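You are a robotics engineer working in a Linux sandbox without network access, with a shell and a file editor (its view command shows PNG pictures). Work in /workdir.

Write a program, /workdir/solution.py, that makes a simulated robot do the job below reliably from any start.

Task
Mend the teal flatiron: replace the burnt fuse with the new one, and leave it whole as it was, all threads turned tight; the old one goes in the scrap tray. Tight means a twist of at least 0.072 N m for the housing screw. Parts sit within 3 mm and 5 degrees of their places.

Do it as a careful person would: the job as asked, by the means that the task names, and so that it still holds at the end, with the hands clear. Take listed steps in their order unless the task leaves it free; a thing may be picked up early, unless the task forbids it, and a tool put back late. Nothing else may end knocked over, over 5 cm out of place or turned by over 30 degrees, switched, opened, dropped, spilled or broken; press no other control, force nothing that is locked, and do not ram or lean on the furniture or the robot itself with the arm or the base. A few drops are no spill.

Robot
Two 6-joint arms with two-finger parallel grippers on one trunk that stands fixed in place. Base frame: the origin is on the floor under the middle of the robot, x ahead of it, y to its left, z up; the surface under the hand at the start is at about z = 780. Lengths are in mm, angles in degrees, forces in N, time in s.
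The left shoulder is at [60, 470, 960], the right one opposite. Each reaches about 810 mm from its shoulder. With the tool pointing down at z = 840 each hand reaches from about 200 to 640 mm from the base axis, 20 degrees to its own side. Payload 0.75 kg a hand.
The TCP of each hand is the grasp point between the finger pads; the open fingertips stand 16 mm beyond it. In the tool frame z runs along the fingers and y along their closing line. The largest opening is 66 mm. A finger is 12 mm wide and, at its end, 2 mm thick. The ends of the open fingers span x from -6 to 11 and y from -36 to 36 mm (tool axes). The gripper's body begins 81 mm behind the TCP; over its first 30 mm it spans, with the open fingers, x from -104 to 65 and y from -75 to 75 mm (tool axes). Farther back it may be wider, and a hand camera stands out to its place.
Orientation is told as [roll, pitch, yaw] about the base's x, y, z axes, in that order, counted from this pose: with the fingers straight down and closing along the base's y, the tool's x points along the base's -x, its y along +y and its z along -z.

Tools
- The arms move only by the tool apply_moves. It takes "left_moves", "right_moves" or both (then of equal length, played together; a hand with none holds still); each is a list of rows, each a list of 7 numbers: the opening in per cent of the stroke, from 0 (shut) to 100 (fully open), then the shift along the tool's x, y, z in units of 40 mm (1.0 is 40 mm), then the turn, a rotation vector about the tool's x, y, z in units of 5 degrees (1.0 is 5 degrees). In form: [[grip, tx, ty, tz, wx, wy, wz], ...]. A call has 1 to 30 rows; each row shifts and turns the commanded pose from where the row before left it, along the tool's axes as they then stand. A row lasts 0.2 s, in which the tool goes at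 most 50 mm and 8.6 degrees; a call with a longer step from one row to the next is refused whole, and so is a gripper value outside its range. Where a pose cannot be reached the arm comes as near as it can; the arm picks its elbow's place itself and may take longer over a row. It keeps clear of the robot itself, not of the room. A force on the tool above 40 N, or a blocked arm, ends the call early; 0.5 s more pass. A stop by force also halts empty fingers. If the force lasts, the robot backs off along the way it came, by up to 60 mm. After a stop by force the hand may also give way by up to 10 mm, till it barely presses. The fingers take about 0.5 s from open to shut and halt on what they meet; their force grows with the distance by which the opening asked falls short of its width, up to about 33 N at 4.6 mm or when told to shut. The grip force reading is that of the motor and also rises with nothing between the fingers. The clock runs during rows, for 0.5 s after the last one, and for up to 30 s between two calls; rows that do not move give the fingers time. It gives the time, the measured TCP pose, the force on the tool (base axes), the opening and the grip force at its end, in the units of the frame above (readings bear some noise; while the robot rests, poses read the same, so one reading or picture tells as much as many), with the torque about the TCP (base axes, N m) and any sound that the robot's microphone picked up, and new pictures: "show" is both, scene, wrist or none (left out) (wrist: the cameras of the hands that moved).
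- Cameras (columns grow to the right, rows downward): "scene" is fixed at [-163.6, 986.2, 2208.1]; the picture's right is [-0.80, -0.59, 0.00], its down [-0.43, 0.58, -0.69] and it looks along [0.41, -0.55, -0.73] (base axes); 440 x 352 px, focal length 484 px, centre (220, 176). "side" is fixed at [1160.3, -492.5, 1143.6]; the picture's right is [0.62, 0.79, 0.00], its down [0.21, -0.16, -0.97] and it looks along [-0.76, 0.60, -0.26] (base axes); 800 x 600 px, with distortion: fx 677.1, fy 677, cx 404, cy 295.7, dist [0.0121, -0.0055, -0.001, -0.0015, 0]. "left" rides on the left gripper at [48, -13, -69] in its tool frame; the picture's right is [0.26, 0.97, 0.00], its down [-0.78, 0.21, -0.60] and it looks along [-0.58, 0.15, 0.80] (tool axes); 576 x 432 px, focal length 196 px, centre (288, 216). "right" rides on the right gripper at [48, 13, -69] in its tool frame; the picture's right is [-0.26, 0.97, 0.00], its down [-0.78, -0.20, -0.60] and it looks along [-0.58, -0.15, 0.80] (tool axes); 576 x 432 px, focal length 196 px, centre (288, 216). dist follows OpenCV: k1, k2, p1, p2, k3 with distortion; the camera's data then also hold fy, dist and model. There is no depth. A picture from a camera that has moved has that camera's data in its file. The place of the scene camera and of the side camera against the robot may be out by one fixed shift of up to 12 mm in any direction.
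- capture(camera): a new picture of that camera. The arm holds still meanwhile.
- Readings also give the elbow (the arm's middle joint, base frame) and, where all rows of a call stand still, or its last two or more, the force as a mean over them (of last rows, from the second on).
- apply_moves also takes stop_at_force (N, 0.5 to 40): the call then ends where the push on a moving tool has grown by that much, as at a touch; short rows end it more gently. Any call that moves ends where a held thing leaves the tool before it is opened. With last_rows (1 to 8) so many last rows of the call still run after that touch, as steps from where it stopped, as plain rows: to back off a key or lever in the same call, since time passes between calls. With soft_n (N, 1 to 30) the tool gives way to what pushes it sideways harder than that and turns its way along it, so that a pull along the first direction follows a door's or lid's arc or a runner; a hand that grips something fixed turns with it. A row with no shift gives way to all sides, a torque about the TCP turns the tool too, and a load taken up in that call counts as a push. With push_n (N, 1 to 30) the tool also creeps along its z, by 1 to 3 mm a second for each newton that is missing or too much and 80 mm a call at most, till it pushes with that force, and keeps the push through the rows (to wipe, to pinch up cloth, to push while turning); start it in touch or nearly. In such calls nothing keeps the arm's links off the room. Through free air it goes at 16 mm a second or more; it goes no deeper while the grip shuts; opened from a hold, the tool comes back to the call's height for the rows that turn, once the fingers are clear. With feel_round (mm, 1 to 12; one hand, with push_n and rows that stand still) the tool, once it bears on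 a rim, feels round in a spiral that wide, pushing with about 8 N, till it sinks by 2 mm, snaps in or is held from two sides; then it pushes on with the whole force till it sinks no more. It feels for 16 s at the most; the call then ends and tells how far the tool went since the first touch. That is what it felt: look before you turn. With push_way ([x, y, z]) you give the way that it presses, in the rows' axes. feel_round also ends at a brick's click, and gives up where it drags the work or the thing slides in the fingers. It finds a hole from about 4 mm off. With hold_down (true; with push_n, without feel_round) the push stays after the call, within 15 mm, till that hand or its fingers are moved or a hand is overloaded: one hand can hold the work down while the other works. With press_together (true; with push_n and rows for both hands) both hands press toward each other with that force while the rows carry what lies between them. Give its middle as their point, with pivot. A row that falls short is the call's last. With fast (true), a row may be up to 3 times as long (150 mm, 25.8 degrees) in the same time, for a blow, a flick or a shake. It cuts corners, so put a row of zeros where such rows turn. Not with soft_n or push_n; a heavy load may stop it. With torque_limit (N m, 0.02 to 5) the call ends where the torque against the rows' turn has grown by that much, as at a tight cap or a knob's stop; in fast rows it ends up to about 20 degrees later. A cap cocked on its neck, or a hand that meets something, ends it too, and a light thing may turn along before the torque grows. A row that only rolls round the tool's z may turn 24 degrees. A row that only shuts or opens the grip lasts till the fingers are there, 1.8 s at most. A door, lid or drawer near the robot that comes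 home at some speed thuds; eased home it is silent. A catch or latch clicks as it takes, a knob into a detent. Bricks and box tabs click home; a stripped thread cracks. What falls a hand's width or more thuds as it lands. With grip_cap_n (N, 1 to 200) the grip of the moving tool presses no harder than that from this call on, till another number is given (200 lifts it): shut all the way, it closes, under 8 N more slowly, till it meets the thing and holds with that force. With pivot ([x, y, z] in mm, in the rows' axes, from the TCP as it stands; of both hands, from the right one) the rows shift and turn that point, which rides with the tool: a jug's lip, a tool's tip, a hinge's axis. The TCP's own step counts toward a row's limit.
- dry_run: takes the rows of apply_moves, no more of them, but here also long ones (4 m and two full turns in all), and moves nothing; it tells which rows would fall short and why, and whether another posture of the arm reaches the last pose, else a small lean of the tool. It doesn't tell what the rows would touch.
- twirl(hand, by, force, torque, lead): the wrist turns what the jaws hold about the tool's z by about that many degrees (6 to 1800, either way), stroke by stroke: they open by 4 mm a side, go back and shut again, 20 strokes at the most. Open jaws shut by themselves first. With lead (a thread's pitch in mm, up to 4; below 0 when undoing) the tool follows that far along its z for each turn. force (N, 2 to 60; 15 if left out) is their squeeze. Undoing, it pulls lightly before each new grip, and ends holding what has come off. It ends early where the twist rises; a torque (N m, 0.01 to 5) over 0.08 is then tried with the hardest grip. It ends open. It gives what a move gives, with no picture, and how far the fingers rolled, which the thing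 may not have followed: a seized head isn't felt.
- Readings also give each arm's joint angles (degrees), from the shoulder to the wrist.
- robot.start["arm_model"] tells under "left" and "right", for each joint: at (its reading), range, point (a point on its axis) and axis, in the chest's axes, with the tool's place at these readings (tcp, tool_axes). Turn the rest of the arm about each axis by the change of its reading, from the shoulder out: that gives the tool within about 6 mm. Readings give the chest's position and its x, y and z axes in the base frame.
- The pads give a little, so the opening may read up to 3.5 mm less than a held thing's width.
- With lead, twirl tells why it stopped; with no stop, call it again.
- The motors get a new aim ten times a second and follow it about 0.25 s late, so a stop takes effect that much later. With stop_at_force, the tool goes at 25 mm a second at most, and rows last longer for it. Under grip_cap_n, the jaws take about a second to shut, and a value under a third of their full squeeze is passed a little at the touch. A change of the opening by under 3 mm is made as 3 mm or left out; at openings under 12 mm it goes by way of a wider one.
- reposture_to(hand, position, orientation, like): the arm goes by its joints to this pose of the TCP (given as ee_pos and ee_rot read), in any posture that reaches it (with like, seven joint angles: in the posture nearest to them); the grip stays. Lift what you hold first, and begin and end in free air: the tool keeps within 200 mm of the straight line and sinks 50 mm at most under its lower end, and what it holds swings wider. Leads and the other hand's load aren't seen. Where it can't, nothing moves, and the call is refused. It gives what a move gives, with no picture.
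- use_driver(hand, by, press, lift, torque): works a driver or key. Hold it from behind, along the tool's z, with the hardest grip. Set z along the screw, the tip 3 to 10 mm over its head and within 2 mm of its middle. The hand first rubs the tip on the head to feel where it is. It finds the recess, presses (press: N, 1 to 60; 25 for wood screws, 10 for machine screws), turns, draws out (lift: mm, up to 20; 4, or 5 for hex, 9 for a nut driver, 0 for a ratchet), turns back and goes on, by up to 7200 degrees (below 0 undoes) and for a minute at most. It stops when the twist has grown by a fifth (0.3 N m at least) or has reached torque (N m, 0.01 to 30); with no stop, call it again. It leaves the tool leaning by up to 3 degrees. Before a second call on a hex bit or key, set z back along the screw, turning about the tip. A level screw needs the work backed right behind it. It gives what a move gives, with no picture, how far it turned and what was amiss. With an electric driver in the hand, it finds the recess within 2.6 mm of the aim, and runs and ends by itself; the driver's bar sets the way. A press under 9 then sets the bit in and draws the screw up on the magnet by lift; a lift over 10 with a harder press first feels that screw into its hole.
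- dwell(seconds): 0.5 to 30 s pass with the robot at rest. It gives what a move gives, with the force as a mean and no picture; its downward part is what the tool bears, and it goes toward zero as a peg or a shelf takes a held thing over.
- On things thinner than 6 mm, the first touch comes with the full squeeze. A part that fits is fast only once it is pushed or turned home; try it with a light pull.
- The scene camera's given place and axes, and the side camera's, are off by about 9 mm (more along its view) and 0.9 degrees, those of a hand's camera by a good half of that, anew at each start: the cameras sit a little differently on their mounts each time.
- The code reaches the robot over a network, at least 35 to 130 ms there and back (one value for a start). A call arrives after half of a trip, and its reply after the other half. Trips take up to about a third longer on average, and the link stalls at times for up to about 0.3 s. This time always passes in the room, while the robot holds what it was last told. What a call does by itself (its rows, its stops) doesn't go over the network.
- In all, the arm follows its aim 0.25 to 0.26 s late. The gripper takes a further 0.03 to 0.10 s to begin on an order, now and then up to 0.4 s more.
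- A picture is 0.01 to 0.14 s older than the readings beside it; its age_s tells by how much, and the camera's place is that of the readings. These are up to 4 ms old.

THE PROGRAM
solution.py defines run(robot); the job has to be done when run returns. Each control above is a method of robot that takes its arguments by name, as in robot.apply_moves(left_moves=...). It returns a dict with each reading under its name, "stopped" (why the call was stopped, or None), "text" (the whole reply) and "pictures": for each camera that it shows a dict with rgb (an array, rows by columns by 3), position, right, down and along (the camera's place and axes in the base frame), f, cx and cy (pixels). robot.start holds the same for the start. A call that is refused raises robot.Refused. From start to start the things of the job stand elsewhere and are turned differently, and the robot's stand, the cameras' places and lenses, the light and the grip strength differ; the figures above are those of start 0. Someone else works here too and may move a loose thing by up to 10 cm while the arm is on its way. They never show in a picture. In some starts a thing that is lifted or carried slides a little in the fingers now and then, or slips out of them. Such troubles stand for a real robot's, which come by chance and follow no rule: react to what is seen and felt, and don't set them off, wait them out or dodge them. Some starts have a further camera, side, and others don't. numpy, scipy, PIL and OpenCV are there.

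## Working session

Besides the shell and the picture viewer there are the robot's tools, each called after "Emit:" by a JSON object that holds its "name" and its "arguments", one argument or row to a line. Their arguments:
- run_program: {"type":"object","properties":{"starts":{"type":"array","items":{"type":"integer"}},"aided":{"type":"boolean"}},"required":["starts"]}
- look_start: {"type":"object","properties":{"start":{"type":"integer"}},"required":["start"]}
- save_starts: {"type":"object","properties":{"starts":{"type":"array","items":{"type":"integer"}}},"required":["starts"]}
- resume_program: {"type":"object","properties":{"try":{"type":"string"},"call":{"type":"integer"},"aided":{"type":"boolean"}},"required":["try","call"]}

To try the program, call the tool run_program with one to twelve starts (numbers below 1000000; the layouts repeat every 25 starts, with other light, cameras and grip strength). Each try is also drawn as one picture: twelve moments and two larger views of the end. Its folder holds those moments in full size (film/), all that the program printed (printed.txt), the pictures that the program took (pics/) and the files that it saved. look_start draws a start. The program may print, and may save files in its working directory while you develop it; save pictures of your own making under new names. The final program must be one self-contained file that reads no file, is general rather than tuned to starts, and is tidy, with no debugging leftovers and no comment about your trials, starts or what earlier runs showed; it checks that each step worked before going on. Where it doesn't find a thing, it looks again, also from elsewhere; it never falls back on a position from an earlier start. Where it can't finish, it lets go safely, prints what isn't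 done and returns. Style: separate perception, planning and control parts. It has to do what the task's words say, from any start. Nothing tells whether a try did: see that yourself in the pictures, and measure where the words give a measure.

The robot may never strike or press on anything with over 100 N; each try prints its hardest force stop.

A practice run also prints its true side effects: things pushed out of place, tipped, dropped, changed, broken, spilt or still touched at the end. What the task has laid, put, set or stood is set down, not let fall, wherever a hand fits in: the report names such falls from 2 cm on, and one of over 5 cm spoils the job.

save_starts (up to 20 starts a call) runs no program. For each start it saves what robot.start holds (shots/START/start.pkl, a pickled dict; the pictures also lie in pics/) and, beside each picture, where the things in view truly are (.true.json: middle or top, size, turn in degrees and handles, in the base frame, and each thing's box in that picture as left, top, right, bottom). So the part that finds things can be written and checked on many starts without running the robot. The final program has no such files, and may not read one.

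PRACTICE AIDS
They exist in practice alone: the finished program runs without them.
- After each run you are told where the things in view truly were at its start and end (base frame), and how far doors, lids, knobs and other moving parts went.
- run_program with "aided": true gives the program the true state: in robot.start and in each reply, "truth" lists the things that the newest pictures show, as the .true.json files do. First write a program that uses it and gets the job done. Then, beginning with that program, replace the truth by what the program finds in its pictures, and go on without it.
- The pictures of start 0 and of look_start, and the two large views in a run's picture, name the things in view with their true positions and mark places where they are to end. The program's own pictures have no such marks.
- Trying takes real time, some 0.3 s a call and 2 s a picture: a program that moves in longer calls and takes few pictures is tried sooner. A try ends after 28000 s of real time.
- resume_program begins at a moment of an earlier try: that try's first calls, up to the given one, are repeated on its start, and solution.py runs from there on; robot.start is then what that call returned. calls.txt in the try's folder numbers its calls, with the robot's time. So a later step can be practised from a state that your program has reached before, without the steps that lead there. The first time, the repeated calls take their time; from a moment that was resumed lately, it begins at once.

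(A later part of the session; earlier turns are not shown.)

```bash
cd /workdir && sed -n 1,330p src/f_job.py
```

```text
class Job:
    """The steps of the repair."""

    TRIES = 5
    THREAD, PITCH, SPARE_TURNS = 6.25, 0.8, 0.7
    STROKE_OPENING = 13.5
    HEAVY = 8.5

    def __init__(self, robot):
        self.arms = [Arm(robot, side) for side in ("left", "right")]
        self.parts = iron_parts()
        whole = [SOLEPLATE, BURNT_FUSE, SKIRT, TANK, HOUSING, *HEADS.values(), NEEDLE, HEEL]
        self.bench = Bench(Thing(whole, frame((430, 60, 790)), "iron"))
        self.iron, self.tray = self.bench.iron, Thing([TRAY], np.eye(4), "scrap tray")
        self.planner = Planner(self.bench, self.arms)
        self.at_work = list(self.arms)
        self.held = self.grip = self.helper = None
        self.out = dict.fromkeys(SCREWS, 0.0)

    def steps(self):
        heel, housing, tank, skirt, old, new, needle = self.parts.values()
        return [
            ("find the iron, the new fuse and the scrap tray", self.survey),
            ("take the heel rest off", lambda: self.take_off(heel, [housing, tank, skirt])),
            ("free the needle", lambda: self.free_needle(needle)),
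            ("undo the nose screw", lambda: self.undo("nose")),
            ("undo the rear screw", lambda: self.undo("rear")),
            ("take the housing off", lambda: self.open_up(housing, [tank, skirt])),
            ("take the tank off", lambda: self.take_off(tank, [skirt])),
            ("take the skirt off", lambda: self.take_off(skirt, [])),
            ("put the burnt fuse in the scrap tray", lambda: self.scrap(old)),
            ("fit the new fuse", lambda: self.put_on(new)),
            ("put the skirt on", lambda: self.put_on(skirt)),
            ("put the tank on", lambda: self.put_on(tank)),
            ("put the housing on", lambda: self.put_on(housing)),
            ("turn the nose screw tight", lambda: self.do_up("nose")),
            ("turn the rear screw tight", lambda: self.do_up("rear")),
            ("push the needle home", lambda: self.seat_needle(needle)),
            ("put the heel rest on", lambda: self.put_on(heel))]

    def run(self):
        steps = self.steps()
        try:
            while steps:
                self.attempt(steps[0][1])
                steps.pop(0)
        except (Stuck, self.arms[0].robot.Refused) as trouble:
            print("Stopped:", trouble)
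            print("Not done:", "; ".join(name for name, _ in steps))
        try:
            self.let_go()
            self.use(None)
        except (Mishap, Stuck) as trouble:
            print("The hands are not at rest:", trouble)

    def attempt(self, step):
        for tries_left in range(self.TRIES)[::-1]:
            try:
                self.let_go()
                return step()
            except Mishap as mishap:
                if not tries_left:
                    raise Stuck(mishap)

    # Moving

    def use(self, arm):
        """Sends the other arm to rest, unless it holds the iron."""
        for other in [other for other in self.at_work if other not in (arm, self.helper)]:
            self.travel(other, rest_pose(other))
            self.at_work.remove(other)
        if arm and arm not in self.at_work:
            self.at_work.append(arm)

    def travel(self, arm, goal):
        carrying = self.held and self.grip.arm is arm
        path = self.planner.route(arm, goal, *((self.held, self.grip.pose) if carrying else ()))
        if path is None:
            raise Mishap("no clear way for the %s hand" % arm.side)
        self.check(arm, arm.follow(path))
        arm.resync()

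    def check(self, arm, stopped=None):
        """Makes sure that a move went through and that what is carried is still there."""
        if self.held and self.grip.arm is arm:
            self.held.pose = arm.pose @ inverse(self.grip.pose)
            if arm.gap < self.grip.hold.width - 4:
                self.lost()
        if stopped:
            arm.resync()
            raise Mishap(stopped)

    def lost(self):
        part, arm = self.held, self.grip.arm
        self.held = None
        part.pose = self.bench.laid(part, part.place, heading(part.pose))
        arm.resync()
        raise Mishap("the %s slipped from the fingers" % part.name)

    def back_off(self, arm, height=45):
        self.check(arm, arm.line(within_reach(arm, raised(arm.pose, height)), 12))

    # Looking

    def look(self, arm, pose=None):
        if pose is not None:
            self.use(arm)
            self.travel(arm, pose)
        view = arm.view()
        arm.gains = arm.gains * view.balance(self.bench.board, self.bench.others())
        self.bench.map.update(view, self.bench.others())
        return view

    def overviews(self, points):
        """Views from above of one point after another."""
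        for point, turned in points:
            for arm in self.planner.nearest_first(point):
                pose = self.planner.overview(arm, point, turned=turned)
                if pose is not None:
                    arm.opening = arm.STROKE
                    yield self.look(arm, pose)
                    break

    def search(self, thing, near, spread=70.0):
        """Looks for a thing round a place, and then farther and farther from it."""
        def wanted(places):
            return 1 / (1 + (np.linalg.norm(places - near, axis=1) / spread) ** 4)

        for arm, pose, point in itertools.islice(self.planner.lookouts(wanted, 170, self.at_work), 12):
            arm.opening = arm.STROKE
            view = self.look(arm, pose)
            guess = thing.at(self.bench.laid(thing, point, 0))
            found = candidates([view], guess, self.bench.board, self.bench.others(thing), 170, thing.headings)
            for score, pose in found[:2]:
                if score > max(0.35, 0.8 * found[0][0]) and self.inspect(thing, pose):
                    return
        raise Stuck("the %s is nowhere to be seen" % thing.name)

    def inspect(self, thing, pose):
        """Looks from close by whether a thing lies about at a pose."""
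        known, thing.pose = thing.pose, pose
        for arm, pose in self.planner.close_ups(thing, self.at_work)[:1]:
            if self.bench.seek(thing, [self.look(arm, pose)], 25, thing.headings):
                return True
        thing.pose = known
        return False

    def locate(self, thing, arm, tool, opening):
        """Looks at a thing from over the pose at which the hand is to work on it."""
        before, arm.opening = thing.pose, opening
        pose = self.planner.vantage(arm, thing, tool, opening)
        if pose is None:
            raise Mishap("no place to look from")
        view = self.look(arm, pose)
        if not (self.bench.confirm(thing, [view]) or self.bench.seek(thing, [view], 40, range(-24, 25, 8))):
            self.search(thing, thing.place)
            raise Mishap("the %s was not where it had been" % thing.name)
        if np.linalg.norm(thing.place - apply(before, thing.middle)) > 9 or abs(offset(before, thing.pose)[5]) > 7:
            raise Mishap("the %s has moved" % thing.name)

    def survey(self):
        for arm in self.arms:
            arm.resync()
        self.find_iron()
        views = [view for arm in self.at_work + [arm for arm in self.arms if arm not in self.at_work]
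                 for view in self.calibrate(arm)]
        self.bench.map.bare[:] = False
        for view in views:
            self.bench.map.update(view, [self.iron])
        self.bench.loose = []
        for thing in (self.tray, self.parts["new fuse"]):
            self.search(thing, apply(self.bench.board.pose, (-200, -50, 0)), 170)
            self.bench.loose.append(thing)

    def find_iron(self):
        for x, y in ((430, 90), (430, -90), (450, 300), (450, -300), (560, 120), (560, -120), (300, 0)):
            point = np.array([x, y, 800.0])
            arm = self.planner.nearest_first(point)[0]
            self.use(arm)
            self.iron.pose = self.bench.board.pose = frame((x, y, 790))
            for radius in (220, 70):
                pose = within_reach(arm, aimed(point, 270, 22, bearing(arm, point)))
                self.check(arm, arm.line(pose, 30))
                if not self.bench.seek(self.iron, [arm.view()], radius, spread=Bench.UNSURE):
                    break
                point = self.iron.place * (1, 1, 0) + (0, 0, 800)
                self.iron.pose = self.bench.laid(self.iron, point, heading(self.iron.pose))
            else:
                self.bench.board.pose = self.iron.pose
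                return
        raise Stuck("the iron is nowhere to be seen")

    def calibrate(self, arm):
        """Learns an arm's errors from views of the iron, the board and its own fingers."""
        first = not any(other.calibration.values.any() for other in self.arms)
        board, iron, views, found = self.bench.board, self.iron, [], []
        free = (15, 15, 8, 0.01, 0.01, 4) if first else (0.01,) * 6
        for k, pose in enumerate(self.planner.calibration_poses(arm, 8)):
            arm.opening = (66.0, 36.0, 66.0, 16.0)[k % 4]
            view, known = self.look(arm, pose), iron.pose
            if self.bench.seek(iron, [view], 50, (-6, 0, 6), Bench.UNSURE):
                views.append(view)
                found += self.bench.sighting(iron, [view], Bench.UNSURE, reaches=(3, 2)).outlines
                iron.pose = known
                calibrate(arm.calibration, [found], [], [iron], [free], 30)
                calibrate(arm.calibration, [found], [], [iron], [free], 3)
                board.pose = iron.pose if first else board.pose
        if len(views) < 5:
            raise Mishap("too few views of the iron")
        for reach, finger_reach in ((8, 14), (6, 10), (4, 6), (3, 4), (2, 3), (2, 2)):
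            outlines = [[Outline(view, thing, [other] + view.fingers).search(reach) for view in views]
                        for thing, other in ((iron, board), (board, iron))]
            fingers = [(Outline(view, view.fingers[k], [view.fingers[1 - k]]).search(finger_reach), k)
                       for view in views for k in (0, 1)]
            calibrate(arm.calibration, outlines, fingers, [iron, board], [free, free], 0.5 * finger_reach)
            if first:
                board.pose = raised(board.pose, iron.pose[2, 3] - board.pose[2, 3])
        if self.bench.sighting(iron, views, (0.01,) * 6, reaches=(2,)).quality < 0.6:
            raise Mishap("the views of the iron do not agree")
        arm.doubt = 0.0
        return views

    # Taking and putting

    def pick(self, part, grip):
        """Grips a part where it lies or sits and lifts it clear."""
        if part in self.bench.loose:
            self.close_on(part, grip)
            self.held, self.grip = part, grip
            return self.back_off(grip.arm, self.planner.LIFT[0, 2])
        with self.steadied(grip):
            self.close_on(self.iron, grip)
            self.draw_out(part, grip)

    @contextlib.contextmanager
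    def steadied(self, grip):
        """Has the other hand hold the iron down meanwhile, if the grip calls for it."""
        if grip.helper is None:
            yield
            return
        arm, tool = grip.helper
        self.locate(self.iron, arm, self.iron.pose @ tool, 20)
        tool, arm.opening = self.iron.pose @ tool, 0.0
        try:
            self.check(arm, arm.line(raised(tool, 30)))
            self.check(arm, arm.line(raised(tool, 10), 6))
            height, bears = arm.sink(tool, beyond=7, step=4, bearing=8, free=0.0)
            if not bears or abs(height) > 5:
                raise Mishap("the %s hand does not get to hold the iron" % arm.side)
            self.helper, self.bench.hands = arm, [Thing([OTHER_HAND], arm.pose)]
            yield
        finally:
            self.helper, self.bench.hands = None, []
            self.back_off(arm)
            self.use(grip.arm)

    def draw_out(self, part, grip):
        """Lifts a gripped part out of the iron; puts it back if the iron hangs on it."""
        arm, start = grip.arm, grip.arm.pose
        part.pose = self.iron.pose
        self.iron.shapes = [shape for shape in self.iron.shapes if shape not in part.shapes]
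        self.bench.loose.append(part)
        self.held, self.grip = part, grip
        self.check(arm, arm.line(raised(start, 20), 3))
        caught = arm.force[2] < -self.HEAVY or BURNT_FUSE in part.shapes and not arm.popped
        if HOUSING in part.shapes:
            self.weigh_up()
            caught = caught or np.linalg.norm(offset(grip.pose, self.grip.pose)[3:]) > 4
        if caught:
            arm.sink(start, step=5)
            self.leave_in_seat()
            raise Caught("the %s does not come free" % part.name)
        for shift in self.planner.way_out(part):
            self.check(arm, arm.line(shifted(start, shift), 5))

    def leave_in_seat(self):
        part = self.held
        self.release()
        self.bench.loose.remove(part)
        self.iron.shapes += part.shapes

    def recheck(self, arm, thing):
        if not self.bench.confirm(thing, [self.look(arm)], Bench.CLOSE):
            self.back_off(arm, 25)
            raise Mishap("the %s is not where it was" % thing.name)

    def close_on(self, thing, grip):
        arm, hold = grip.arm, grip.hold
        arm.sounds = ""
        self.locate(thing, arm, thing.pose @ grip.pose, hold.opening)
        self.check(arm, arm.line(raised(thing.pose @ grip.pose, 30)))
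        self.check(arm, arm.line(raised(thing.pose @ grip.pose, 18), 6))
        self.recheck(arm, thing)
        tool = thing.pose @ grip.pose
        arm.settle(raised(tool, 18), (0.7, 0.7, 3))
        height, _ = arm.sink(tool, step=6)
        if height < 2.5:
            arm.settle(tool, (0.5, 0.5, 1.2), 4)
            arm.grip(0, 3)
            if abs(arm.gap - hold.width) < 2.5:
                return
            arm.grip(hold.opening)
        self.back_off(arm)
        raise Mishap("the fingers did not get hold")

    def weigh_up(self):
        """Measures how the held part lies in the fingers. Returns the view."""
        part, grip = self.held, self.grip
        self.check(grip.arm)
        view = self.look(grip.arm)
        closing = np.abs(grip.pose[:3, 1])
        spread = np.r_[3 - 2.3 * closing, 2 + 4 * closing]
        for scale, reaches in ((1, (8, 5, 3, 2)), (2.5, (20, 14, 9, 5, 3, 2))):
            seen = self.bench.sighting(part, [view], spread * scale, reaches=reaches, pivot=np.array(grip.hold.touch))
            if seen.quality > 0.5:
                part.pose = seen.pose
                self.grip = grip._replace(pose=inverse(seen.pose) @ view.tool)
                break
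        return view

    def release(self):
        """Opens the fingers, draws the hand up and leaves the part where the hand had it."""
        part, grip, arm = self.held, self.grip, self.grip.arm
        self.check(arm)
        self.held = None
        arm.resync()
        arm.grip(grip.hold.opening, 3)
        self.back_off(arm)
```

```bash
cd /workdir && sed -n 330,630p src/f_job.py
```

```text
        self.back_off(arm)

    def set_down(self, pose):
        """Stands the held part at a pose on the board or in the tray."""
        part, arm = self.held, self.grip.arm
        self.travel(arm, within_reach(arm, raised(pose, 48) @ self.grip.pose))
        self.weigh_up()
        tool = self.tool_for(pose)
        self.check(arm, arm.line(raised(tool, 16), 8))
        height, _ = arm.sink(tool, beyond=2.0, step=5, bearing=4)
        if height > 7:
            self.back_off(arm)
            raise Mishap("the spot for the %s is taken" % part.name)
        grip = self.grip
        self.release()
        part.pose = pose
        self.locate(part, arm, tool, grip.hold.opening)

    def tool_for(self, pose):
        """The tool's pose that brings the held part to a pose, or to its place if the arm cannot turn it so."""
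        tool = pose @ self.grip.pose
        if reachable(self.grip.arm, raised(tool, 15), 604):
            return tool
        touch = np.array(self.grip.hold.touch)
        return pose @ frame(touch) @ frame(rotation=self.grip.rotation) @ frame(-apply(inverse(self.grip.pose), touch))

    def let_go(self):
        """Stands what the hand still holds on the nearest free spot."""
        if self.held:
            part, grip = self.held, self.grip
            self.back_off(grip.arm, 20)
            spots = self.planner.spots(part, self.bench.others(part))
            for pose in sorted(spots, key=lambda spot: np.linalg.norm(offset(part.pose, spot))):
                if self.planner.can_hold(grip, part, pose, self.planner.LIFT, self.planner.obstacles(part)):
                    return self.set_down(pose)
            raise Stuck("no room to set the %s down" % part.name)

    def take_off(self, part, next_parts):
        if part in self.bench.loose:
            grip = self.any_grip(part)
            return self.locate(part, grip.arm, part.pose @ grip.pose, grip.hold.opening)
        later = [self.parts["burnt fuse"], self.parts["new fuse"]]
        move = self.planner.parking([part] + next_parts, later)
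        if move:
            list(self.overviews([(apply(move.pose, part.middle), 0)]))
            move = self.planner.parking([part] + next_parts, later)
        if not move:
            list(self.overviews([(apply(self.bench.board.pose, (x, -60, 0)), 0) for x in (-250, 0, 250)]))
            raise Mishap("no room for the " + part.name)
        self.pick(part, move.grip)
        self.set_down(move.pose)

    def open_up(self, housing, next_parts):
        """Takes the housing off; if a screw still holds it, both get some more turns."""
        for end in SCREWS:
            self.undo(end)
        try:
            self.take_off(housing, next_parts)
        except Caught:
            self.out = dict.fromkeys(SCREWS, self.THREAD - 1.5)
            raise

    def any_grip(self, part):
        grips = self.planner.first_grips(part)
        if not grips:
            raise Stuck("the %s is out of reach" % part.name)
        return grips[0]

    def bring(self, part, goals, way):
        """Gets a part into a grip that reaches one of its goals, by way of the board if need be."""
        for _ in range(3):
            move, direct = self.planner.carry(part, goals, way)
            if move is None:
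                raise Mishap("no grip takes the %s to its place" % part.name)
            self.pick(part, move.grip)
            if direct:
                return move.pose
            self.set_down(move.pose)
        raise Mishap("the %s does not get within reach" % part.name)

    def scrap(self, fuse):
        for view in self.overviews([(self.tray.place, 0)]):
            if not self.bench.confirm(self.tray, [view], (8, 8, 0.7, 0.3, 0.3, 6)):
                self.search(self.tray, self.tray.place)
        floor = self.tray.pose[2, 3] + TRAY_FLOOR
        goals = [self.bench.laid(fuse, self.tray.place, heading(self.tray.pose) + yaw, floor) for yaw in range(0, 360, 30)]
        self.set_down(self.bring(fuse, goals, self.planner.LIFT))

    def put_on(self, part):
        if part not in self.bench.loose:
            grip = self.any_grip(part)
            return self.locate(self.iron, grip.arm, self.iron.pose @ grip.pose, grip.hold.opening)
        way = self.planner.way_out(part)
        turned = inverse(self.iron.pose) @ self.bring(part, part.seats(self.iron.pose), way)
        arm = self.grip.arm
        self.travel(arm, shifted(self.iron.pose @ turned, way[-1] + (0, 0, 6)) @ self.grip.pose)
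        for aside in spiral(13):
            view = self.weigh_up()
            seen = self.bench.sighting(self.iron, [view], (1.5, 1.5, 0.5, 0.2, 0.2, 1))
            if seen.quality > 0.55 and seen.count > 60:
                self.iron.pose = seen.pose
            tool = self.tool_for(shifted(self.iron.pose @ turned, aside))
            if self.insert(part, tool):
                break
            self.check(arm, arm.line(raised(tool, part.mouth + 8), 5))
        else:
            raise Mishap("the %s does not go in" % part.name)
        self.leave_in_seat()
        self.locate(self.iron, arm, tool, self.grip.hold.opening)

    def insert(self, part, tool):
        """Lowers the held part into its seat. Returns whether it went home."""
        arm = self.grip.arm
        over = raised(tool, part.mouth + 5)
        self.check(arm, arm.line(over, 6))
        arm.settle(over, (0.4, 0.4, 2))
        arm.sounds = ""
        height, bears = arm.sink(tool, beyond=4.0, bearing=6)
        self.check(arm)
        if height > 3.5 or not bears:
            return False
        for force in (part.snap, part.snap + 6) if part.snap else ():
            if "snap" not in arm.sounds:
                arm.press(force)
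        if part.snap and "snap" not in arm.sounds:
            arm.resync()
            return False
        return True

    # The needle

    def free_needle(self, needle):
        """Pulls the needle out of its catch and leaves it in the housing."""
        self.any_grip(needle)
        grip = next(self.planner.steadied_first(needle, self.planner.first_grips(needle)))
        arm = grip.arm
        with self.steadied(grip):
            self.close_on(self.iron, grip)
            tool = arm.pose
            self.check(arm, arm.line(raised(tool, 12), 3))
            free = arm.popped or grip.helper is not None and arm.force[2] > -5
            arm.sink(raised(tool, 3 * free), step=5)
            arm.grip(grip.hold.opening)
            self.back_off(arm)
        if not free:
            raise Mishap("the needle does not come free")
        self.iron.shapes = [LOOSE_NEEDLE if shape is NEEDLE else shape for shape in self.iron.shapes]
        self.parts["housing"].shapes = [HOUSING, LOOSE_NEEDLE]

    def seat_needle(self, needle):
        self.iron.shapes = [NEEDLE if shape is LOOSE_NEEDLE else shape for shape in self.iron.shapes]
        grip = self.any_grip(needle)
        arm = grip.arm
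        self.locate(self.iron, arm, self.iron.pose @ grip.pose, 20)
        top = apply(self.iron.pose, (NEEDLE_X, 0, NEEDLE.high[2]))
        tool = frame(top, (self.iron.pose @ grip.pose)[:3, :3]) @ frame((-PAD_X, 0, -TIP_Z))
        arm.opening = 6.0
        self.check(arm, arm.line(raised(tool, 14), 10))
        arm.settle(raised(tool, 14), (0.8, 0.8, 3))
        arm.sounds = ""
        height, _ = arm.sink(tool, beyond=4.0)
        for force in (needle.snap, needle.snap + 6, needle.snap + 12):
            if height < 6 and "snap" not in arm.sounds:
                arm.press(force)
        arm.resync()
        self.back_off(arm)
        if "snap" not in arm.sounds:
            raise Mishap("the needle does not snap home")

    # The screws

    def stand_over(self, end):
        stance = self.planner.stance(end)
        if stance is None:
            raise Stuck("the %s screw is out of reach" % end)
        arm = stance.arm
        self.iron.shapes = [shape for shape in self.iron.shapes if shape is not HEADS[end]]
        self.locate(self.iron, arm, stance_pose(stance, self.iron.pose, 0, 0), 22)
        for height in (24, 14):
            self.check(arm, arm.line(stance_pose(stance, self.iron.pose, height, 0), 12))
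        arm.grip(self.STROKE_OPENING + 2, 1)
        self.sight_screw(stance)
        return stance

    def sight_screw(self, stance):
        """Corrects the iron's pose from a view of a screw's head."""
        view = self.look(stance.arm)
        known = self.bench.confirm(self.iron, [view], Bench.CLOSE)
        height = DECK + 1.6 + self.PITCH * np.clip(self.out[stance.end], 0, self.THREAD)
        place = apply(self.iron.pose, (SCREWS[stance.end], 0, height))
        found = find_head(view, place)
        if found is not None:
            self.iron.pose = shifted(self.iron.pose, found - place)
        elif not known:
            self.back_off(stance.arm, 25)
            raise Mishap("the %s screw is not where it was" % stance.end)

    def astray(self, stance, roll):
        """Whether the fingers stand too far from a screw's middle for a good grip."""
        error = offset(stance.arm.pose, stance_pose(stance, self.iron.pose, 0, roll))
        return np.linalg.norm(error[:2]) > 1.7 or np.linalg.norm(error[3:]) > 2.5

    def ready(self, stance, roll, bearing):
        """Brings the open fingers round the screw's head and lets them bear on the deck."""
        arm, tool = stance.arm, stance_pose(stance, self.iron.pose, 0, roll)
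        for _ in range(4):
            height = arm.pose[2, 3] - tool[2, 3]
            if height > 4 or self.astray(stance, roll):
                over = raised(tool, max(height, 4))
                arm.resync()
                self.check(arm, arm.line(over))
                arm.settle(over, (0.7, 0.7, 2.5), 4)
            height, bears = arm.sink(tool, beyond=6, step=2.5, bearing=bearing, free=0.0)
            if height > 3.3:
                break
            if bears and not self.astray(stance, roll):
                return
        self.back_off(arm, 25)
        raise Mishap("the fingers do not get round the %s screw" % stance.end)

    def turn_screw(self, stance, goal, hard=False):
        """Strokes until a screw must be so many turns out, at the least that it follows the fingers."""
        arm, end, misses = stance.arm, stance.end, 0
        sense = np.sign(self.out[end] - goal)
        swing, bearing = (12 * sense, 5) if hard else (stance.swing * sense, 3)
        arm.roll(swing - turn_of(inverse(stance_pose(stance, self.iron.pose, 0, 0)) @ arm.pose)[2], rest=0)
        while sense * (self.out[end] - goal) > 0:
            self.ready(stance, swing, bearing)
            for _ in range(4):
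                stopped = arm.strokes(3, 2 * swing, self.STROKE_OPENING)
                if stopped or not 6 < arm.gap < 10:
                    misses += 1
                    break
                self.out[end] -= 6 * swing / 360 * 0.8 * np.cos(np.radians(stance.lean)) ** 2
                if sense * (self.out[end] - goal) <= 0 or self.astray(stance, swing):
                    break
            if stopped:
                arm.resync()
            arm.grip(self.STROKE_OPENING, 1)
            self.sight_screw(stance)
            if misses > 6:
                self.back_off(arm, 25)
                raise Mishap("the fingers do not get the %s screw" % end)

    def stands_out(self, stance, height):
        """Feels, from a touch on the deck, whether a screw's head reaches to a height over it."""
        arm = stance.arm
        tool = stance_pose(stance, self.iron.pose, 0, 0)
        over = raised(tool, arm.pose[2, 3] - tool[2, 3] + height)
        self.check(arm, arm.line(over))
        arm.settle(over, (0.8, 0.8, 0.6))
        arm.grip(0, 3)
        there = arm.gap > 4
        arm.grip(self.STROKE_OPENING)
        return there

    def undo(self, end):
        free = self.THREAD + self.SPARE_TURNS
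        if self.out[end] >= free:
            return
        stance = self.stand_over(end)
        if self.out[end] < 1:
            self.turn_screw(stance, self.out[end] + 0.25, hard=True)
        self.turn_screw(stance, free)
        out = self.stands_out(stance, 5.5)
        self.back_off(stance.arm, 25)
        if not out:
            self.out[end] = 0.0
            raise Mishap("the %s screw has not come out" % end)

    def do_up(self, end):
        self.out[end] = np.clip(self.out[end], 0, self.THREAD)
        stance = self.stand_over(end)
        self.turn_screw(stance, -self.SPARE_TURNS)
        self.turn_screw(stance, self.out[end] - 0.4, hard=True)
        out = self.stands_out(stance, 4.5)
        self.back_off(stance.arm, 25)
        if out:
            self.out[end] = self.THREAD
            raise Mishap("the %s screw has not gone in" % end)
        self.iron.shapes.append(HEADS[end])


def spiral(count):
    """Small shifts to try, the nearest first."""
    yield np.zeros(3)
    for k in range(count - 1):
        angle = 2.4 * k
        yield 0.75 * np.sqrt(k) * np.array([np.cos(angle), np.sin(angle), 0])


def run(robot):
    Job(robot).run()
```

```bash
cd /workdir && cat dev/trace.py dev/build.sh dev/e44.py dev/rv.py dev/tr.py dev/mk2.sh; ls runs | tail -15
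```

```text
# ---- development trace (not part of the final program) ----
import re, pickle, builtins, time, traceback, os, copy
np.set_printoptions(precision=1, suppress=True, linewidth=220)
_logf = open('log.txt', 'w'); _D = [0]; _J = [None]; _N = [0]; _CALLS = [0]; _T = [0.0]
def log(*a): builtins.print('%6.1f %4d' % (_T[0], _CALLS[0]), ' ' * _D[0] + ' '.join(str(x) for x in a), file=_logf, flush=True)
def _p(pose):
    return '%s y%.1f t%.1f' % (pose[:3, 3], heading(pose), np.degrees(np.arccos(min(abs(pose[2, 2]), 1))))
def _s(a):
    if isinstance(a, Arm): return a.side
    if isinstance(a, Part): return a.name
    if isinstance(a, Thing): return 'iron' if SOLEPLATE in a.shapes else 'tray' if TRAY in a.shapes else 'thing'
    if isinstance(a, Grip): return 'grip(%s lean %s w %s hd %.0f)' % (a.arm.side, a.lean, a.hold.width, heading(a.pose))
    if isinstance(a, Move): return 'move(%s -> %s)' % (_s(a.grip), _p(a.pose))
    if isinstance(a, Stance): return 'stance(%s %s lean %s to %s sw %s)' % (a.arm.side, *a[1:])
    if isinstance(a, View): return 'v%d' % getattr(a, 'n', -1)
    if isinstance(a, np.ndarray) and a.shape == (4, 4): return _p(a)
    if isinstance(a, (list, tuple)): return '[' + ','.join(_s(x) for x in a[:4]) + ('..' if len(a) > 4 else '') + ']'
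    if isinstance(a, (float, np.floating)): return '%.2f' % a
    return str(a)
def _wrap(cls, name, after=None, before=True):
    f = getattr(cls, name, None)
    if f is None: return
    def g(self, *a, **k):
        if before: log('>' + name, *map(_s, a))
        _D[0] += 1; t = time.process_time()
        try: r = f(self, *a, **k)
        finally: _D[0] -= 1
        if after:
            x = after(self, a, r); t = time.process_time() - t
            log('<' + name, x, '(cpu %.1f)' % t if t > 1.5 else '')
        return r
    setattr(cls, name, g)
def _arm(A, T=None):
    o = A.reply
    return '%s %s F%s tz %.3f gap %.1f' % (A.pose[:3, 3], '' if T is None else 'e%s' % offset(T, A.pose), A.force, np.dot(o[A.side + '_ft_torque'], A.pose[:3, 2]), A.gap)
_take = Arm.take; _SEEN = {}
def _take2(self, reply):
    _take(self, reply); _T[0] = reply['time_s']
    x = [l for l in reply['text'].splitlines() if 'heard' in l]
    for l in reply['text'].splitlines():
        key = re.sub(r'[-0-9., \[\]]+', '#', l)[:60]; _SEEN[key] = _SEEN.get(key, 0) + 1
        if not re.match(r'(time_s|left_|right_|chest|truth|heard)', l) and _SEEN[key] < 6: log('TEXT', l[:260])
    if x or reply['stopped']: log('!!', x, (reply['stopped'] or '')[:160], 'F', self.force)
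Arm.take = _take2
_CENTRES = {'skirt': (0, 0, 26), 'tank': (-15, 0, 42.5), 'housing': (-1, 0, 82), 'heel rest': (-117, 0, 64), 'soleplate': (-15, 0, 30), 'new fuse': (-72, 0, 19.5), 'burnt fuse': (-72, 0, 19.5)}
class _Counted:
    def __init__(self, robot): self._r = robot; self.start = robot.start; self.Refused = robot.Refused; self.last = None
    def __getattr__(self, n):
        f = getattr(self._r, n)
        def g(*a, **k):
            if time.time() - _W > _LIMIT: raise _Done()
            _CALLS[0] += 1; r = f(*a, **k); self.last = r; return r
        return g
_view = Arm.view
VIEWS = []
def _shapes(thing): return [next((n for n, v in globals().items() if v is s), None) or next('HEADS.' + e for e, v in HEADS.items() if v is s) for s in thing.shapes]
def _view2(self):
    v = _view(self); v.n = _N[0]; _N[0] += 1
    truth = self.robot.last.get('truth') or []; J = _J[0]
    d = dict(side=self.side, q=self.q.copy(), gap=self.gap, values=self.calibration.values.copy(), mount=self.calibration.mount, gains=self.gains.copy(), truth=truth,
             pic={k: x for k, x in self.picture.items() if k != 'rgb'}, iron=(_shapes(J.iron), J.iron.pose.copy()), board=J.bench.board.pose.copy(),
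             loose=[(t.name, _shapes(t), t.pose.copy()) for t in J.bench.loose], held=J.held and J.held.name, t=_T[0], call=_CALLS[0])
    VIEWS.append(d); pickle.dump((self.robot.start['arm_model'], VIEWS), open('views.pkl', 'wb'))
    if _SAVE_PICS: cv2.imwrite('v%03d.png' % v.n, self.picture['rgb'][..., ::-1])
    out = []
    for t in truth:
        key = next((k for k in ('soleplate', 'screw', 'needle') if k in t['name'] and 'driver' not in t['name']), None) or next((p.name for p in J.bench.loose if p.name in t['name']), None)
        if key and 'centre' in t and _LAST.get((key, round(t['centre'][1] / 60))) != (t['centre'], t.get('yaw'), t.get('tilt')):
            _LAST[key, round(t['centre'][1] / 60)] = (t['centre'], t.get('yaw'), t.get('tilt')); out.append('%s %s y%s t%s' % (key, [round(x) for x in t['centre']], t.get('yaw'), t.get('tilt')))
    log('VIEW', v.n, self.side, '| '.join(out))
    return v
_LIMIT = 4800; _W = time.time(); _LAST = {}; _SAVE_PICS = False
Arm.view = _view2
_Sighting = Bench.sighting
def _sighting(self, thing, views, spread, pose=None, **o):
    s = _Sighting(self, thing, views, spread, pose, **o); ref = thing.pose if pose is None else pose
    if not _QUIET[0]: log('sight', _s(thing), 'q%.2f n%d' % (s.quality, s.count), 'd', np.r_[apply(s.pose, thing.middle) - apply(ref, thing.middle), offset(ref, s.pose)[3:]], 'sd', s.doubt)
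    return s
Bench.sighting = _sighting; _QUIET = [0]
_seek = Bench.seek
def _seek2(self, thing, *a, **k):
    _QUIET[0] += 1
    try: r = _seek(self, thing, *a, **k)
    finally: _QUIET[0] -= 1
    log('seek', _s(thing), r, *( (thing.place, 'y%.1f' % heading(thing.pose)) if r else ())); return r
Bench.seek = _seek2
for _n in 'search pick set_down release insert stand_over turn_screw lost close_on bring draw_out'.split(): _wrap(Job, _n)
_wrap(Job, 'travel', lambda s, a, r: _s(a[0]) + ' ' + _arm(a[0], a[1]), False)
_wrap(Job, 'locate', lambda s, a, r: '%s %s %s' % (_s(a[0]), a[0].place, _p(a[0].pose)), False)
_wrap(Job, 'calibrate', lambda s, a, r: '%s %s iron %s board %s' % (a[0].side, a[0].calibration.values, _p(s.iron.pose), _p(s.bench.board.pose)))
_wrap(Job, 'ready', lambda s, a, r: _arm(a[0].arm, stance_pose(a[0], s.iron.pose, 0, a[1])), False)
for _n in ('stands_out', 'resists'): _wrap(Job, _n, lambda s, a, r: '%s %s turned %.2f' % (a[1:], r, s.out[a[0].end]), False)
_wrap(Job, 'pick', lambda s, a, r: _arm(a[1].arm), False)
_wrap(Job, 'back_off', lambda s, a, r: _arm(a[0]), False)
for _n in ('parking', 'carry', 'stance'): _wrap(Planner, _n, lambda s, a, r: _s(r), False)
_wrap(Arm, 'settle', lambda s, a, r: _arm(s, a[0]), False)
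_wrap(Arm, 'sink', lambda s, a, r: _s(r) + ' ' + _arm(s, a[0]), False)
for _n in ('grip', 'press', 'strokes', 'shift'): _wrap(Arm, _n, lambda s, a, r: _s(a) + ' ' + _arm(s), False)
_fh = find_head
def find_head(view, place, *a):
    r = _fh(view, place, *a); log('head', r if r is None else (r - place)[:2], 'in tool', r if r is None else apply(inverse(view.tool), r)); return r
_resync = Arm.resync
def _resync2(self):
    q, c, p = self.q.copy(), self.command.copy(), self.pose; _resync(self); d = offset(p, self.pose)
    if np.abs(d).max() > 1.5 or np.abs(c - self.idle).max() > 2.5 or (c == self.command).all(): log('resync', self.side, 'lead was', c - q, 'moved', d, 'REFUSED' * bool((c == self.command).all()))
Arm.resync = _resync2
_wrap(Job, 'weigh_up', lambda s, a, r: '%s F%s' % (offset(s._g0, s.grip.pose), s.grip.arm.force), False); _wu = Job.weigh_up
def _wu2(self): self._g0 = self.grip.pose; return _wu(self)
Job.weigh_up = _wu2
_cand = candidates
def candidates(*a, **k):
    r = _cand(*a, **k)
    if not _QUIET[0]: log('cands', ['%.2f %s' % (s, apply(p, a[1].middle)[:2].round()) for s, p in r])
    return r
MOVES = []; _play = Arm.play
def _play2(self, commands, rest=1, **o):
    q0, c0 = self.q.copy(), self.command.copy(); r = _play(self, commands, rest, **o)
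    MOVES.append((_CALLS[0], self.side, q0, c0, len(commands), self.q.copy(), self.command.copy(), self.force.copy(), _AIM[0])); _AIM[0] = None
    if len(MOVES) % 20 == 0: pickle.dump(MOVES, open('moves.pkl', 'wb'))
    return r
Arm.play = _play2; _nudge = Arm.nudge; _AIM = [None]
def _nudge2(self, target, *a, **k):
    _AIM[0] = self.calibration.joints(target); return _nudge(self, target, *a, **k)
Arm.nudge = _nudge2
for _c in (Mishap, Stuck):
    def _init(self, *a): Exception.__init__(self, *a); log('**', type(self).__name__, *a)
    _c.__init__ = _init
_steps = Job.steps
class _Done(BaseException): pass
def _steps2(self):
    def one(name, f):
        def g():
            if _UNTIL and _UNTIL in name: raise _Done()
            log('==', name, 'wall %.0f' % (time.time() - _W)); return f()
        return name, g
    return [one(*s) for s in _steps(self)]
Job.steps = _steps2; _UNTIL = None
def run(robot):
    global _W
    _W = time.time()
    job = _J[0] = Job(_Counted(robot))
    m = re.search(r'start(\d+)', os.getcwd()); job.n = int(m.group(1)) if m else int(sum(robot.start['left_ee_pos']) * 10); log('cwd', os.getcwd(), job.n)
    try: job.run()
    except _Done: pass
    except Exception: log(traceback.format_exc()); print(traceback.format_exc()[-500:])
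    log('== end wall %.0f' % (time.time() - _W))
#!/bin/bash
# build.sh [extra dev files...]: solution.py = src/*.py + extras
cd /workdir; cat src/*.py "$@" > solution.py; python3 -m py_compile solution.py && wc -l solution.py
# probes of the screw's resistance (data only)
_ss = Job.sight_screw
def _probe(self, stance, limit):
    A = stance.arm; tz = lambda: np.dot(A.reply[A.side + '_ft_torque'], A.pose[:3, 2])
    A.roll(-22); A.grip(0, 3); g = A.gap; t0 = tz(); q0 = A.q[5]
    st = A.roll(22, torque_limit=limit); t1, l1, q1 = tz(), A.command[5] - A.q[5], A.q[5]
    A.grip(self.STROKE_OPENING, 2); t2, q2 = tz(), A.q[5]
    if st: A.roll(q0 + 22 - q2); A.resync()
    return 'lim %.3f %s gap %.1f rolled %.1f lead %.2f spring %.2f tz %.2f %.2f %.2f Fz %.1f' % (limit, 'TRIP' if st else 'free', g, q1 - q0, l1, q2 - q1, t0, t1, t2, A.force[2])
def _ss2(self, stance):
    _ss(self, stance); A = stance.arm
    if getattr(self, 'up', False) and self.out[stance.end] < 3 and A.force[2] > 1.5 and A.pose[2, 3] - stance_pose(stance, self.iron.pose, 0, 0)[2, 3] < 4:
        r = turn_of(inverse(stance_pose(stance, self.iron.pose, 0, 0)) @ A.pose)[2]; A.roll(11 - r)
        for lim in (0.02, 0.04): log('PROBE', stance.end, 'out %.2f' % self.out[stance.end], _probe(self, stance, lim))
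        A.roll(r - 11)
Job.sight_screw = _ss2; _du = Job.do_up
def _du2(self, end):
    self.up = True
    try: return _du(self, end)
    finally: self.up = False
Job.do_up = _du2
"""load the views of a run: V=load('054_start30'); V[k].bench is the belief just before that view"""
exec(open('/workdir/dev/lib.py').read())
sys.path.insert(0,'/workdir/dev')
def _shape(n): return HEADS[n[6:]] if n.startswith('HEADS.') else globals()[n]
class Views:
    def __init__(s,run):
        s.dir=glob.glob('/workdir/runs/'+run)[0] if not run.startswith('/') else run
        s.model,s.D=pickle.load(open(s.dir+'/views.pkl','rb'))
        s.files=[f for f in sorted(glob.glob(s.dir+'/pics/*.png'),key=lambda f:int(f.split('/')[-1].split('_')[0])) if not f.split('/')[-1].startswith('000')] or sorted(glob.glob(s.dir+'/v*.png'))
    def __len__(s): return len(s.D)
    def __getitem__(s,k):
        d=s.D[k]; c=Calibration(Chain(s.model[d['side']],np.array([0,0,960.])),d['mount']); c.values=d['values']
        raw=cv2.imread(s.files[k])[...,::-1].copy(); v=View(dict(d['pic'],rgb=raw),c,d['q'],d['gap']); v.develop(d['gains']); v.raw=raw; v.name='%s v%d'%(s.dir.split('start')[-1],k); v.d=d; v.truth=d['truth']
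        B=v.bench=Bench(Thing([_shape(n) for n in d['iron'][0]],d['iron'][1],'iron')); B.board.pose=d['board']; B.loose=[Thing([_shape(n) for n in sh],p,nm) for nm,sh,p in d['loose']]
        v.balance(B.board,B.others()); return v
    def true(s,k,name): return [t for t in s.D[k]['truth'] if name in t['name']]
load=Views
def draw(view,outlines=(),s=2,crop=None,gam=.8,label='',r=.8):
    im=cv2.resize(np.clip(view.rgb,0,255).astype(np.uint8),None,fx=s,fy=s,interpolation=cv2.INTER_CUBIC); im=(255*(im/255.)**gam).astype(np.uint8)
    for o,P in outlines:
        for a,w,e in zip(view.project(apply(P,o.points)),o.weights,o.misses(P)):
            if abs(a).max()<3000: cv2.circle(im,(int((a[0]*s-.5)*8),int((a[1]*s-.5)*8)),int(8*r),(0,255,0) if w>.3 and abs(e)<1.2 else (255,0,255),-1,cv2.LINE_AA,3)
    if crop is not None: im=im[int(crop[1]*s):int(crop[3]*s),int(crop[0]*s):int(crop[2]*s)].copy()
    cv2.putText(im,view.name+' '+label,(3,12),0,.45,(255,255,0),1,cv2.LINE_AA); return im
def show(v,thing=None,spread=Bench.LYING,**k):
    thing=thing or v.bench.iron; S=v.bench.sighting(thing,[v],spread)
    return draw(v,[(S.outlines[0],S.pose)],label='q%.2f n%d'%(S.quality,S.count),**k)
def around(v,p,w=60,h=45):
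    u=np.clip(v.project(np.array(p,float)),(w,h),v.size-(w,h)).astype(int); return (u[0]-w,u[1]-h,u[0]+w,u[1]+h)
def sheet(ims,cols=2,out='/workdir/v/m.png'):
    h=max(i.shape[0] for i in ims); w=max(i.shape[1] for i in ims); ims=[np.pad(i,((0,h-i.shape[0]),(0,w-i.shape[1]),(0,0))) for i in ims]; ims+=[ims[0]*0]*(-len(ims)%cols)
    cv2.imwrite(out,np.vstack([np.hstack(ims[i:i+cols]) for i in range(0,len(ims),cols)])[...,::-1])
"""true states over a run: tr.py run name-substrings [from_t to_t]"""
import sys,pickle,numpy as np
run=sys.argv[1]; keys=sys.argv[2].split(','); t0,t1=(float(sys.argv[3]),float(sys.argv[4])) if len(sys.argv)>3 else (0,1e9)
D=pickle.load(open('/workdir/runs/'+run+'/views.pkl','rb'))[1]; last={}
for k,v in enumerate(D):
    if not t0<=v['t']<=t1: continue
    out=[]
    for t in v['truth']:
        if any(s in t['name'] for s in keys) and 'centre' in t and 'driver' not in t['name']:
            s='%s %s y%s t%s'%(t['name'].split()[-1],[round(x) for x in t['centre']],t.get('yaw'),t.get('tilt'))
            if s not in last.get(t['name'],[])[-2:]: out.append(s)
            last.setdefault(t['name'],[]).append(s)
    if out: print('v%d %.0f %s'%(k,v['t'],v['held'] or ''),' | '.join(out))
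#!/bin/bash
# mock runs, two at a time; prints a digest
cd /workdir; printf '%s\n' "$@" | xargs -P2 -I{} sh -c 'timeout 900 python3 dev/mock.py {} > /tmp/m_$(echo {} | cut -d" " -f1) 2>&1'
for a in "$@"; do n=${a%% *}; echo "--- $a"; cut -c1-200 /tmp/m_$n | tail -8; grep -e '== end' -e '\*\*' -e 'MOCK [oesuj]' mock/$n/log.txt | cut -c1-230 | sed 's/np.float64//g;s/: True//g' | tail -${TAIL:-12}; done
055_start67
055_start72
056_start55
057_start100
057_start101
057_start102
057_start103
057_start104
057_start105
057_start108
057_start110
057_start112
057_start116
057_start117
057_start122
```

```bash
cd /workdir && for s in 116 117 122; do echo "=== $s"; grep -n -e '==' -e '\*\*' runs/057_start$s/log.txt | cut -c1-150; done
```

```text
=== 116
2:   0.0    0 == find the iron, the new fuse and the scrap tray wall 0
107: 188.8   79 == take the heel rest off wall 212
148: 269.2  128 == free the needle wall 369
171: 312.2  158 == undo the nose screw wall 468
291: 573.4  276 == undo the rear screw wall 1091
478: 918.5  491 == take the housing off wall 1866
507: 959.0  516   ** Mishap stopped in row 9 (left hand): the arm was blocked; the commanded pose is now the measured one
515: 964.1  519   ** Mishap stopped in row 10 (left hand): the arm was blocked; the commanded pose is now the measured one
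524: 974.7  527  ** Mishap the spot for the housing is taken
534: 983.3  534  ** Mishap the spot for the housing is taken
543: 991.6  541  ** Mishap the spot for the housing is taken
544: 991.6  541 ** Stuck the spot for the housing is taken
553:1000.1  548  ** Mishap the spot for the housing is taken
554:1000.1  548 == end wall 2006
=== 117
2:   0.0    0 == find the iron, the new fuse and the scrap tray wall 0
103: 165.0   71 == take the heel rest off wall 201
144: 243.3  119 == free the needle wall 353
167: 287.2  148 == undo the nose screw wall 459
344: 673.8  357 == undo the rear screw wall 1325
530:1029.3  551 ** Mishap the rear screw has not come out
531:1029.3  551 == undo the rear screw wall 2121
655:1270.5  645 == take the housing off wall 2668
692:1340.2  680 == take the tank off wall 2728
725:1384.4  710 == take the skirt off wall 2761
757:1434.8  743 == put the burnt fuse in the scrap tray wall 2795
773:1457.7  755     ** Mishap the iron is not where it was
774:1457.7  755 == put the burnt fuse in the scrap tray wall 2807
790:1473.3  765     ** Mishap the iron is not where it was
791:1473.3  765 == put the burnt fuse in the scrap tray wall 2815
807:1490.0  775     ** Mishap the iron is not where it was
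808:1490.0  775 == put the burnt fuse in the scrap tray wall 2825
823:1506.6  785     ** Mishap the iron is not where it was
824:1506.6  785 == put the burnt fuse in the scrap tray wall 2834
839:1521.5  795     ** Mishap the iron is not where it was
840:1521.5  795 ** Stuck the iron is not where it was
842:1531.7  798 == end wall 2847
=== 122
2:   0.0    0 == find the iron, the new fuse and the scrap tray wall 0
104: 159.1   74 == take the heel rest off wall 196
138: 222.8  115 == free the needle wall 270
162: 283.4  153 == undo the nose screw wall 395
392: 713.0  427 == undo the rear screw wall 1397
662:1413.2  711 == take the housing off wall 2966
699:1468.3  747 == take the tank off wall 3012
731:1511.3  777 == take the skirt off wall 3043
741:1542.8  790 ** Mishap no room for the skirt
742:1542.8  790 == take the skirt off wall 3060
774:1591.7  825 == put the burnt fuse in the scrap tray wall 3093
796:1637.2  845     ** Mishap the fingers did not get hold
797:1637.2  845 == put the burnt fuse in the scrap tray wall 3125
819:1685.1  869     ** Mishap the fingers did not get hold
820:1685.1  869 == put the burnt fuse in the scrap tray wall 3157
842:1734.9  895     ** Mishap the fingers did not get hold
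843:1734.9  895 == put the burnt fuse in the scrap tray wall 3189
865:1781.8  918     ** Mishap the fingers did not get hold
866:1781.8  918 == put the burnt fuse in the scrap tray wall 3220
888:1830.7  943     ** Mishap the fingers did not get hold
889:1830.7  943 ** Stuck the fingers did not get hold
891:1836.8  945 == end wall 3256
```

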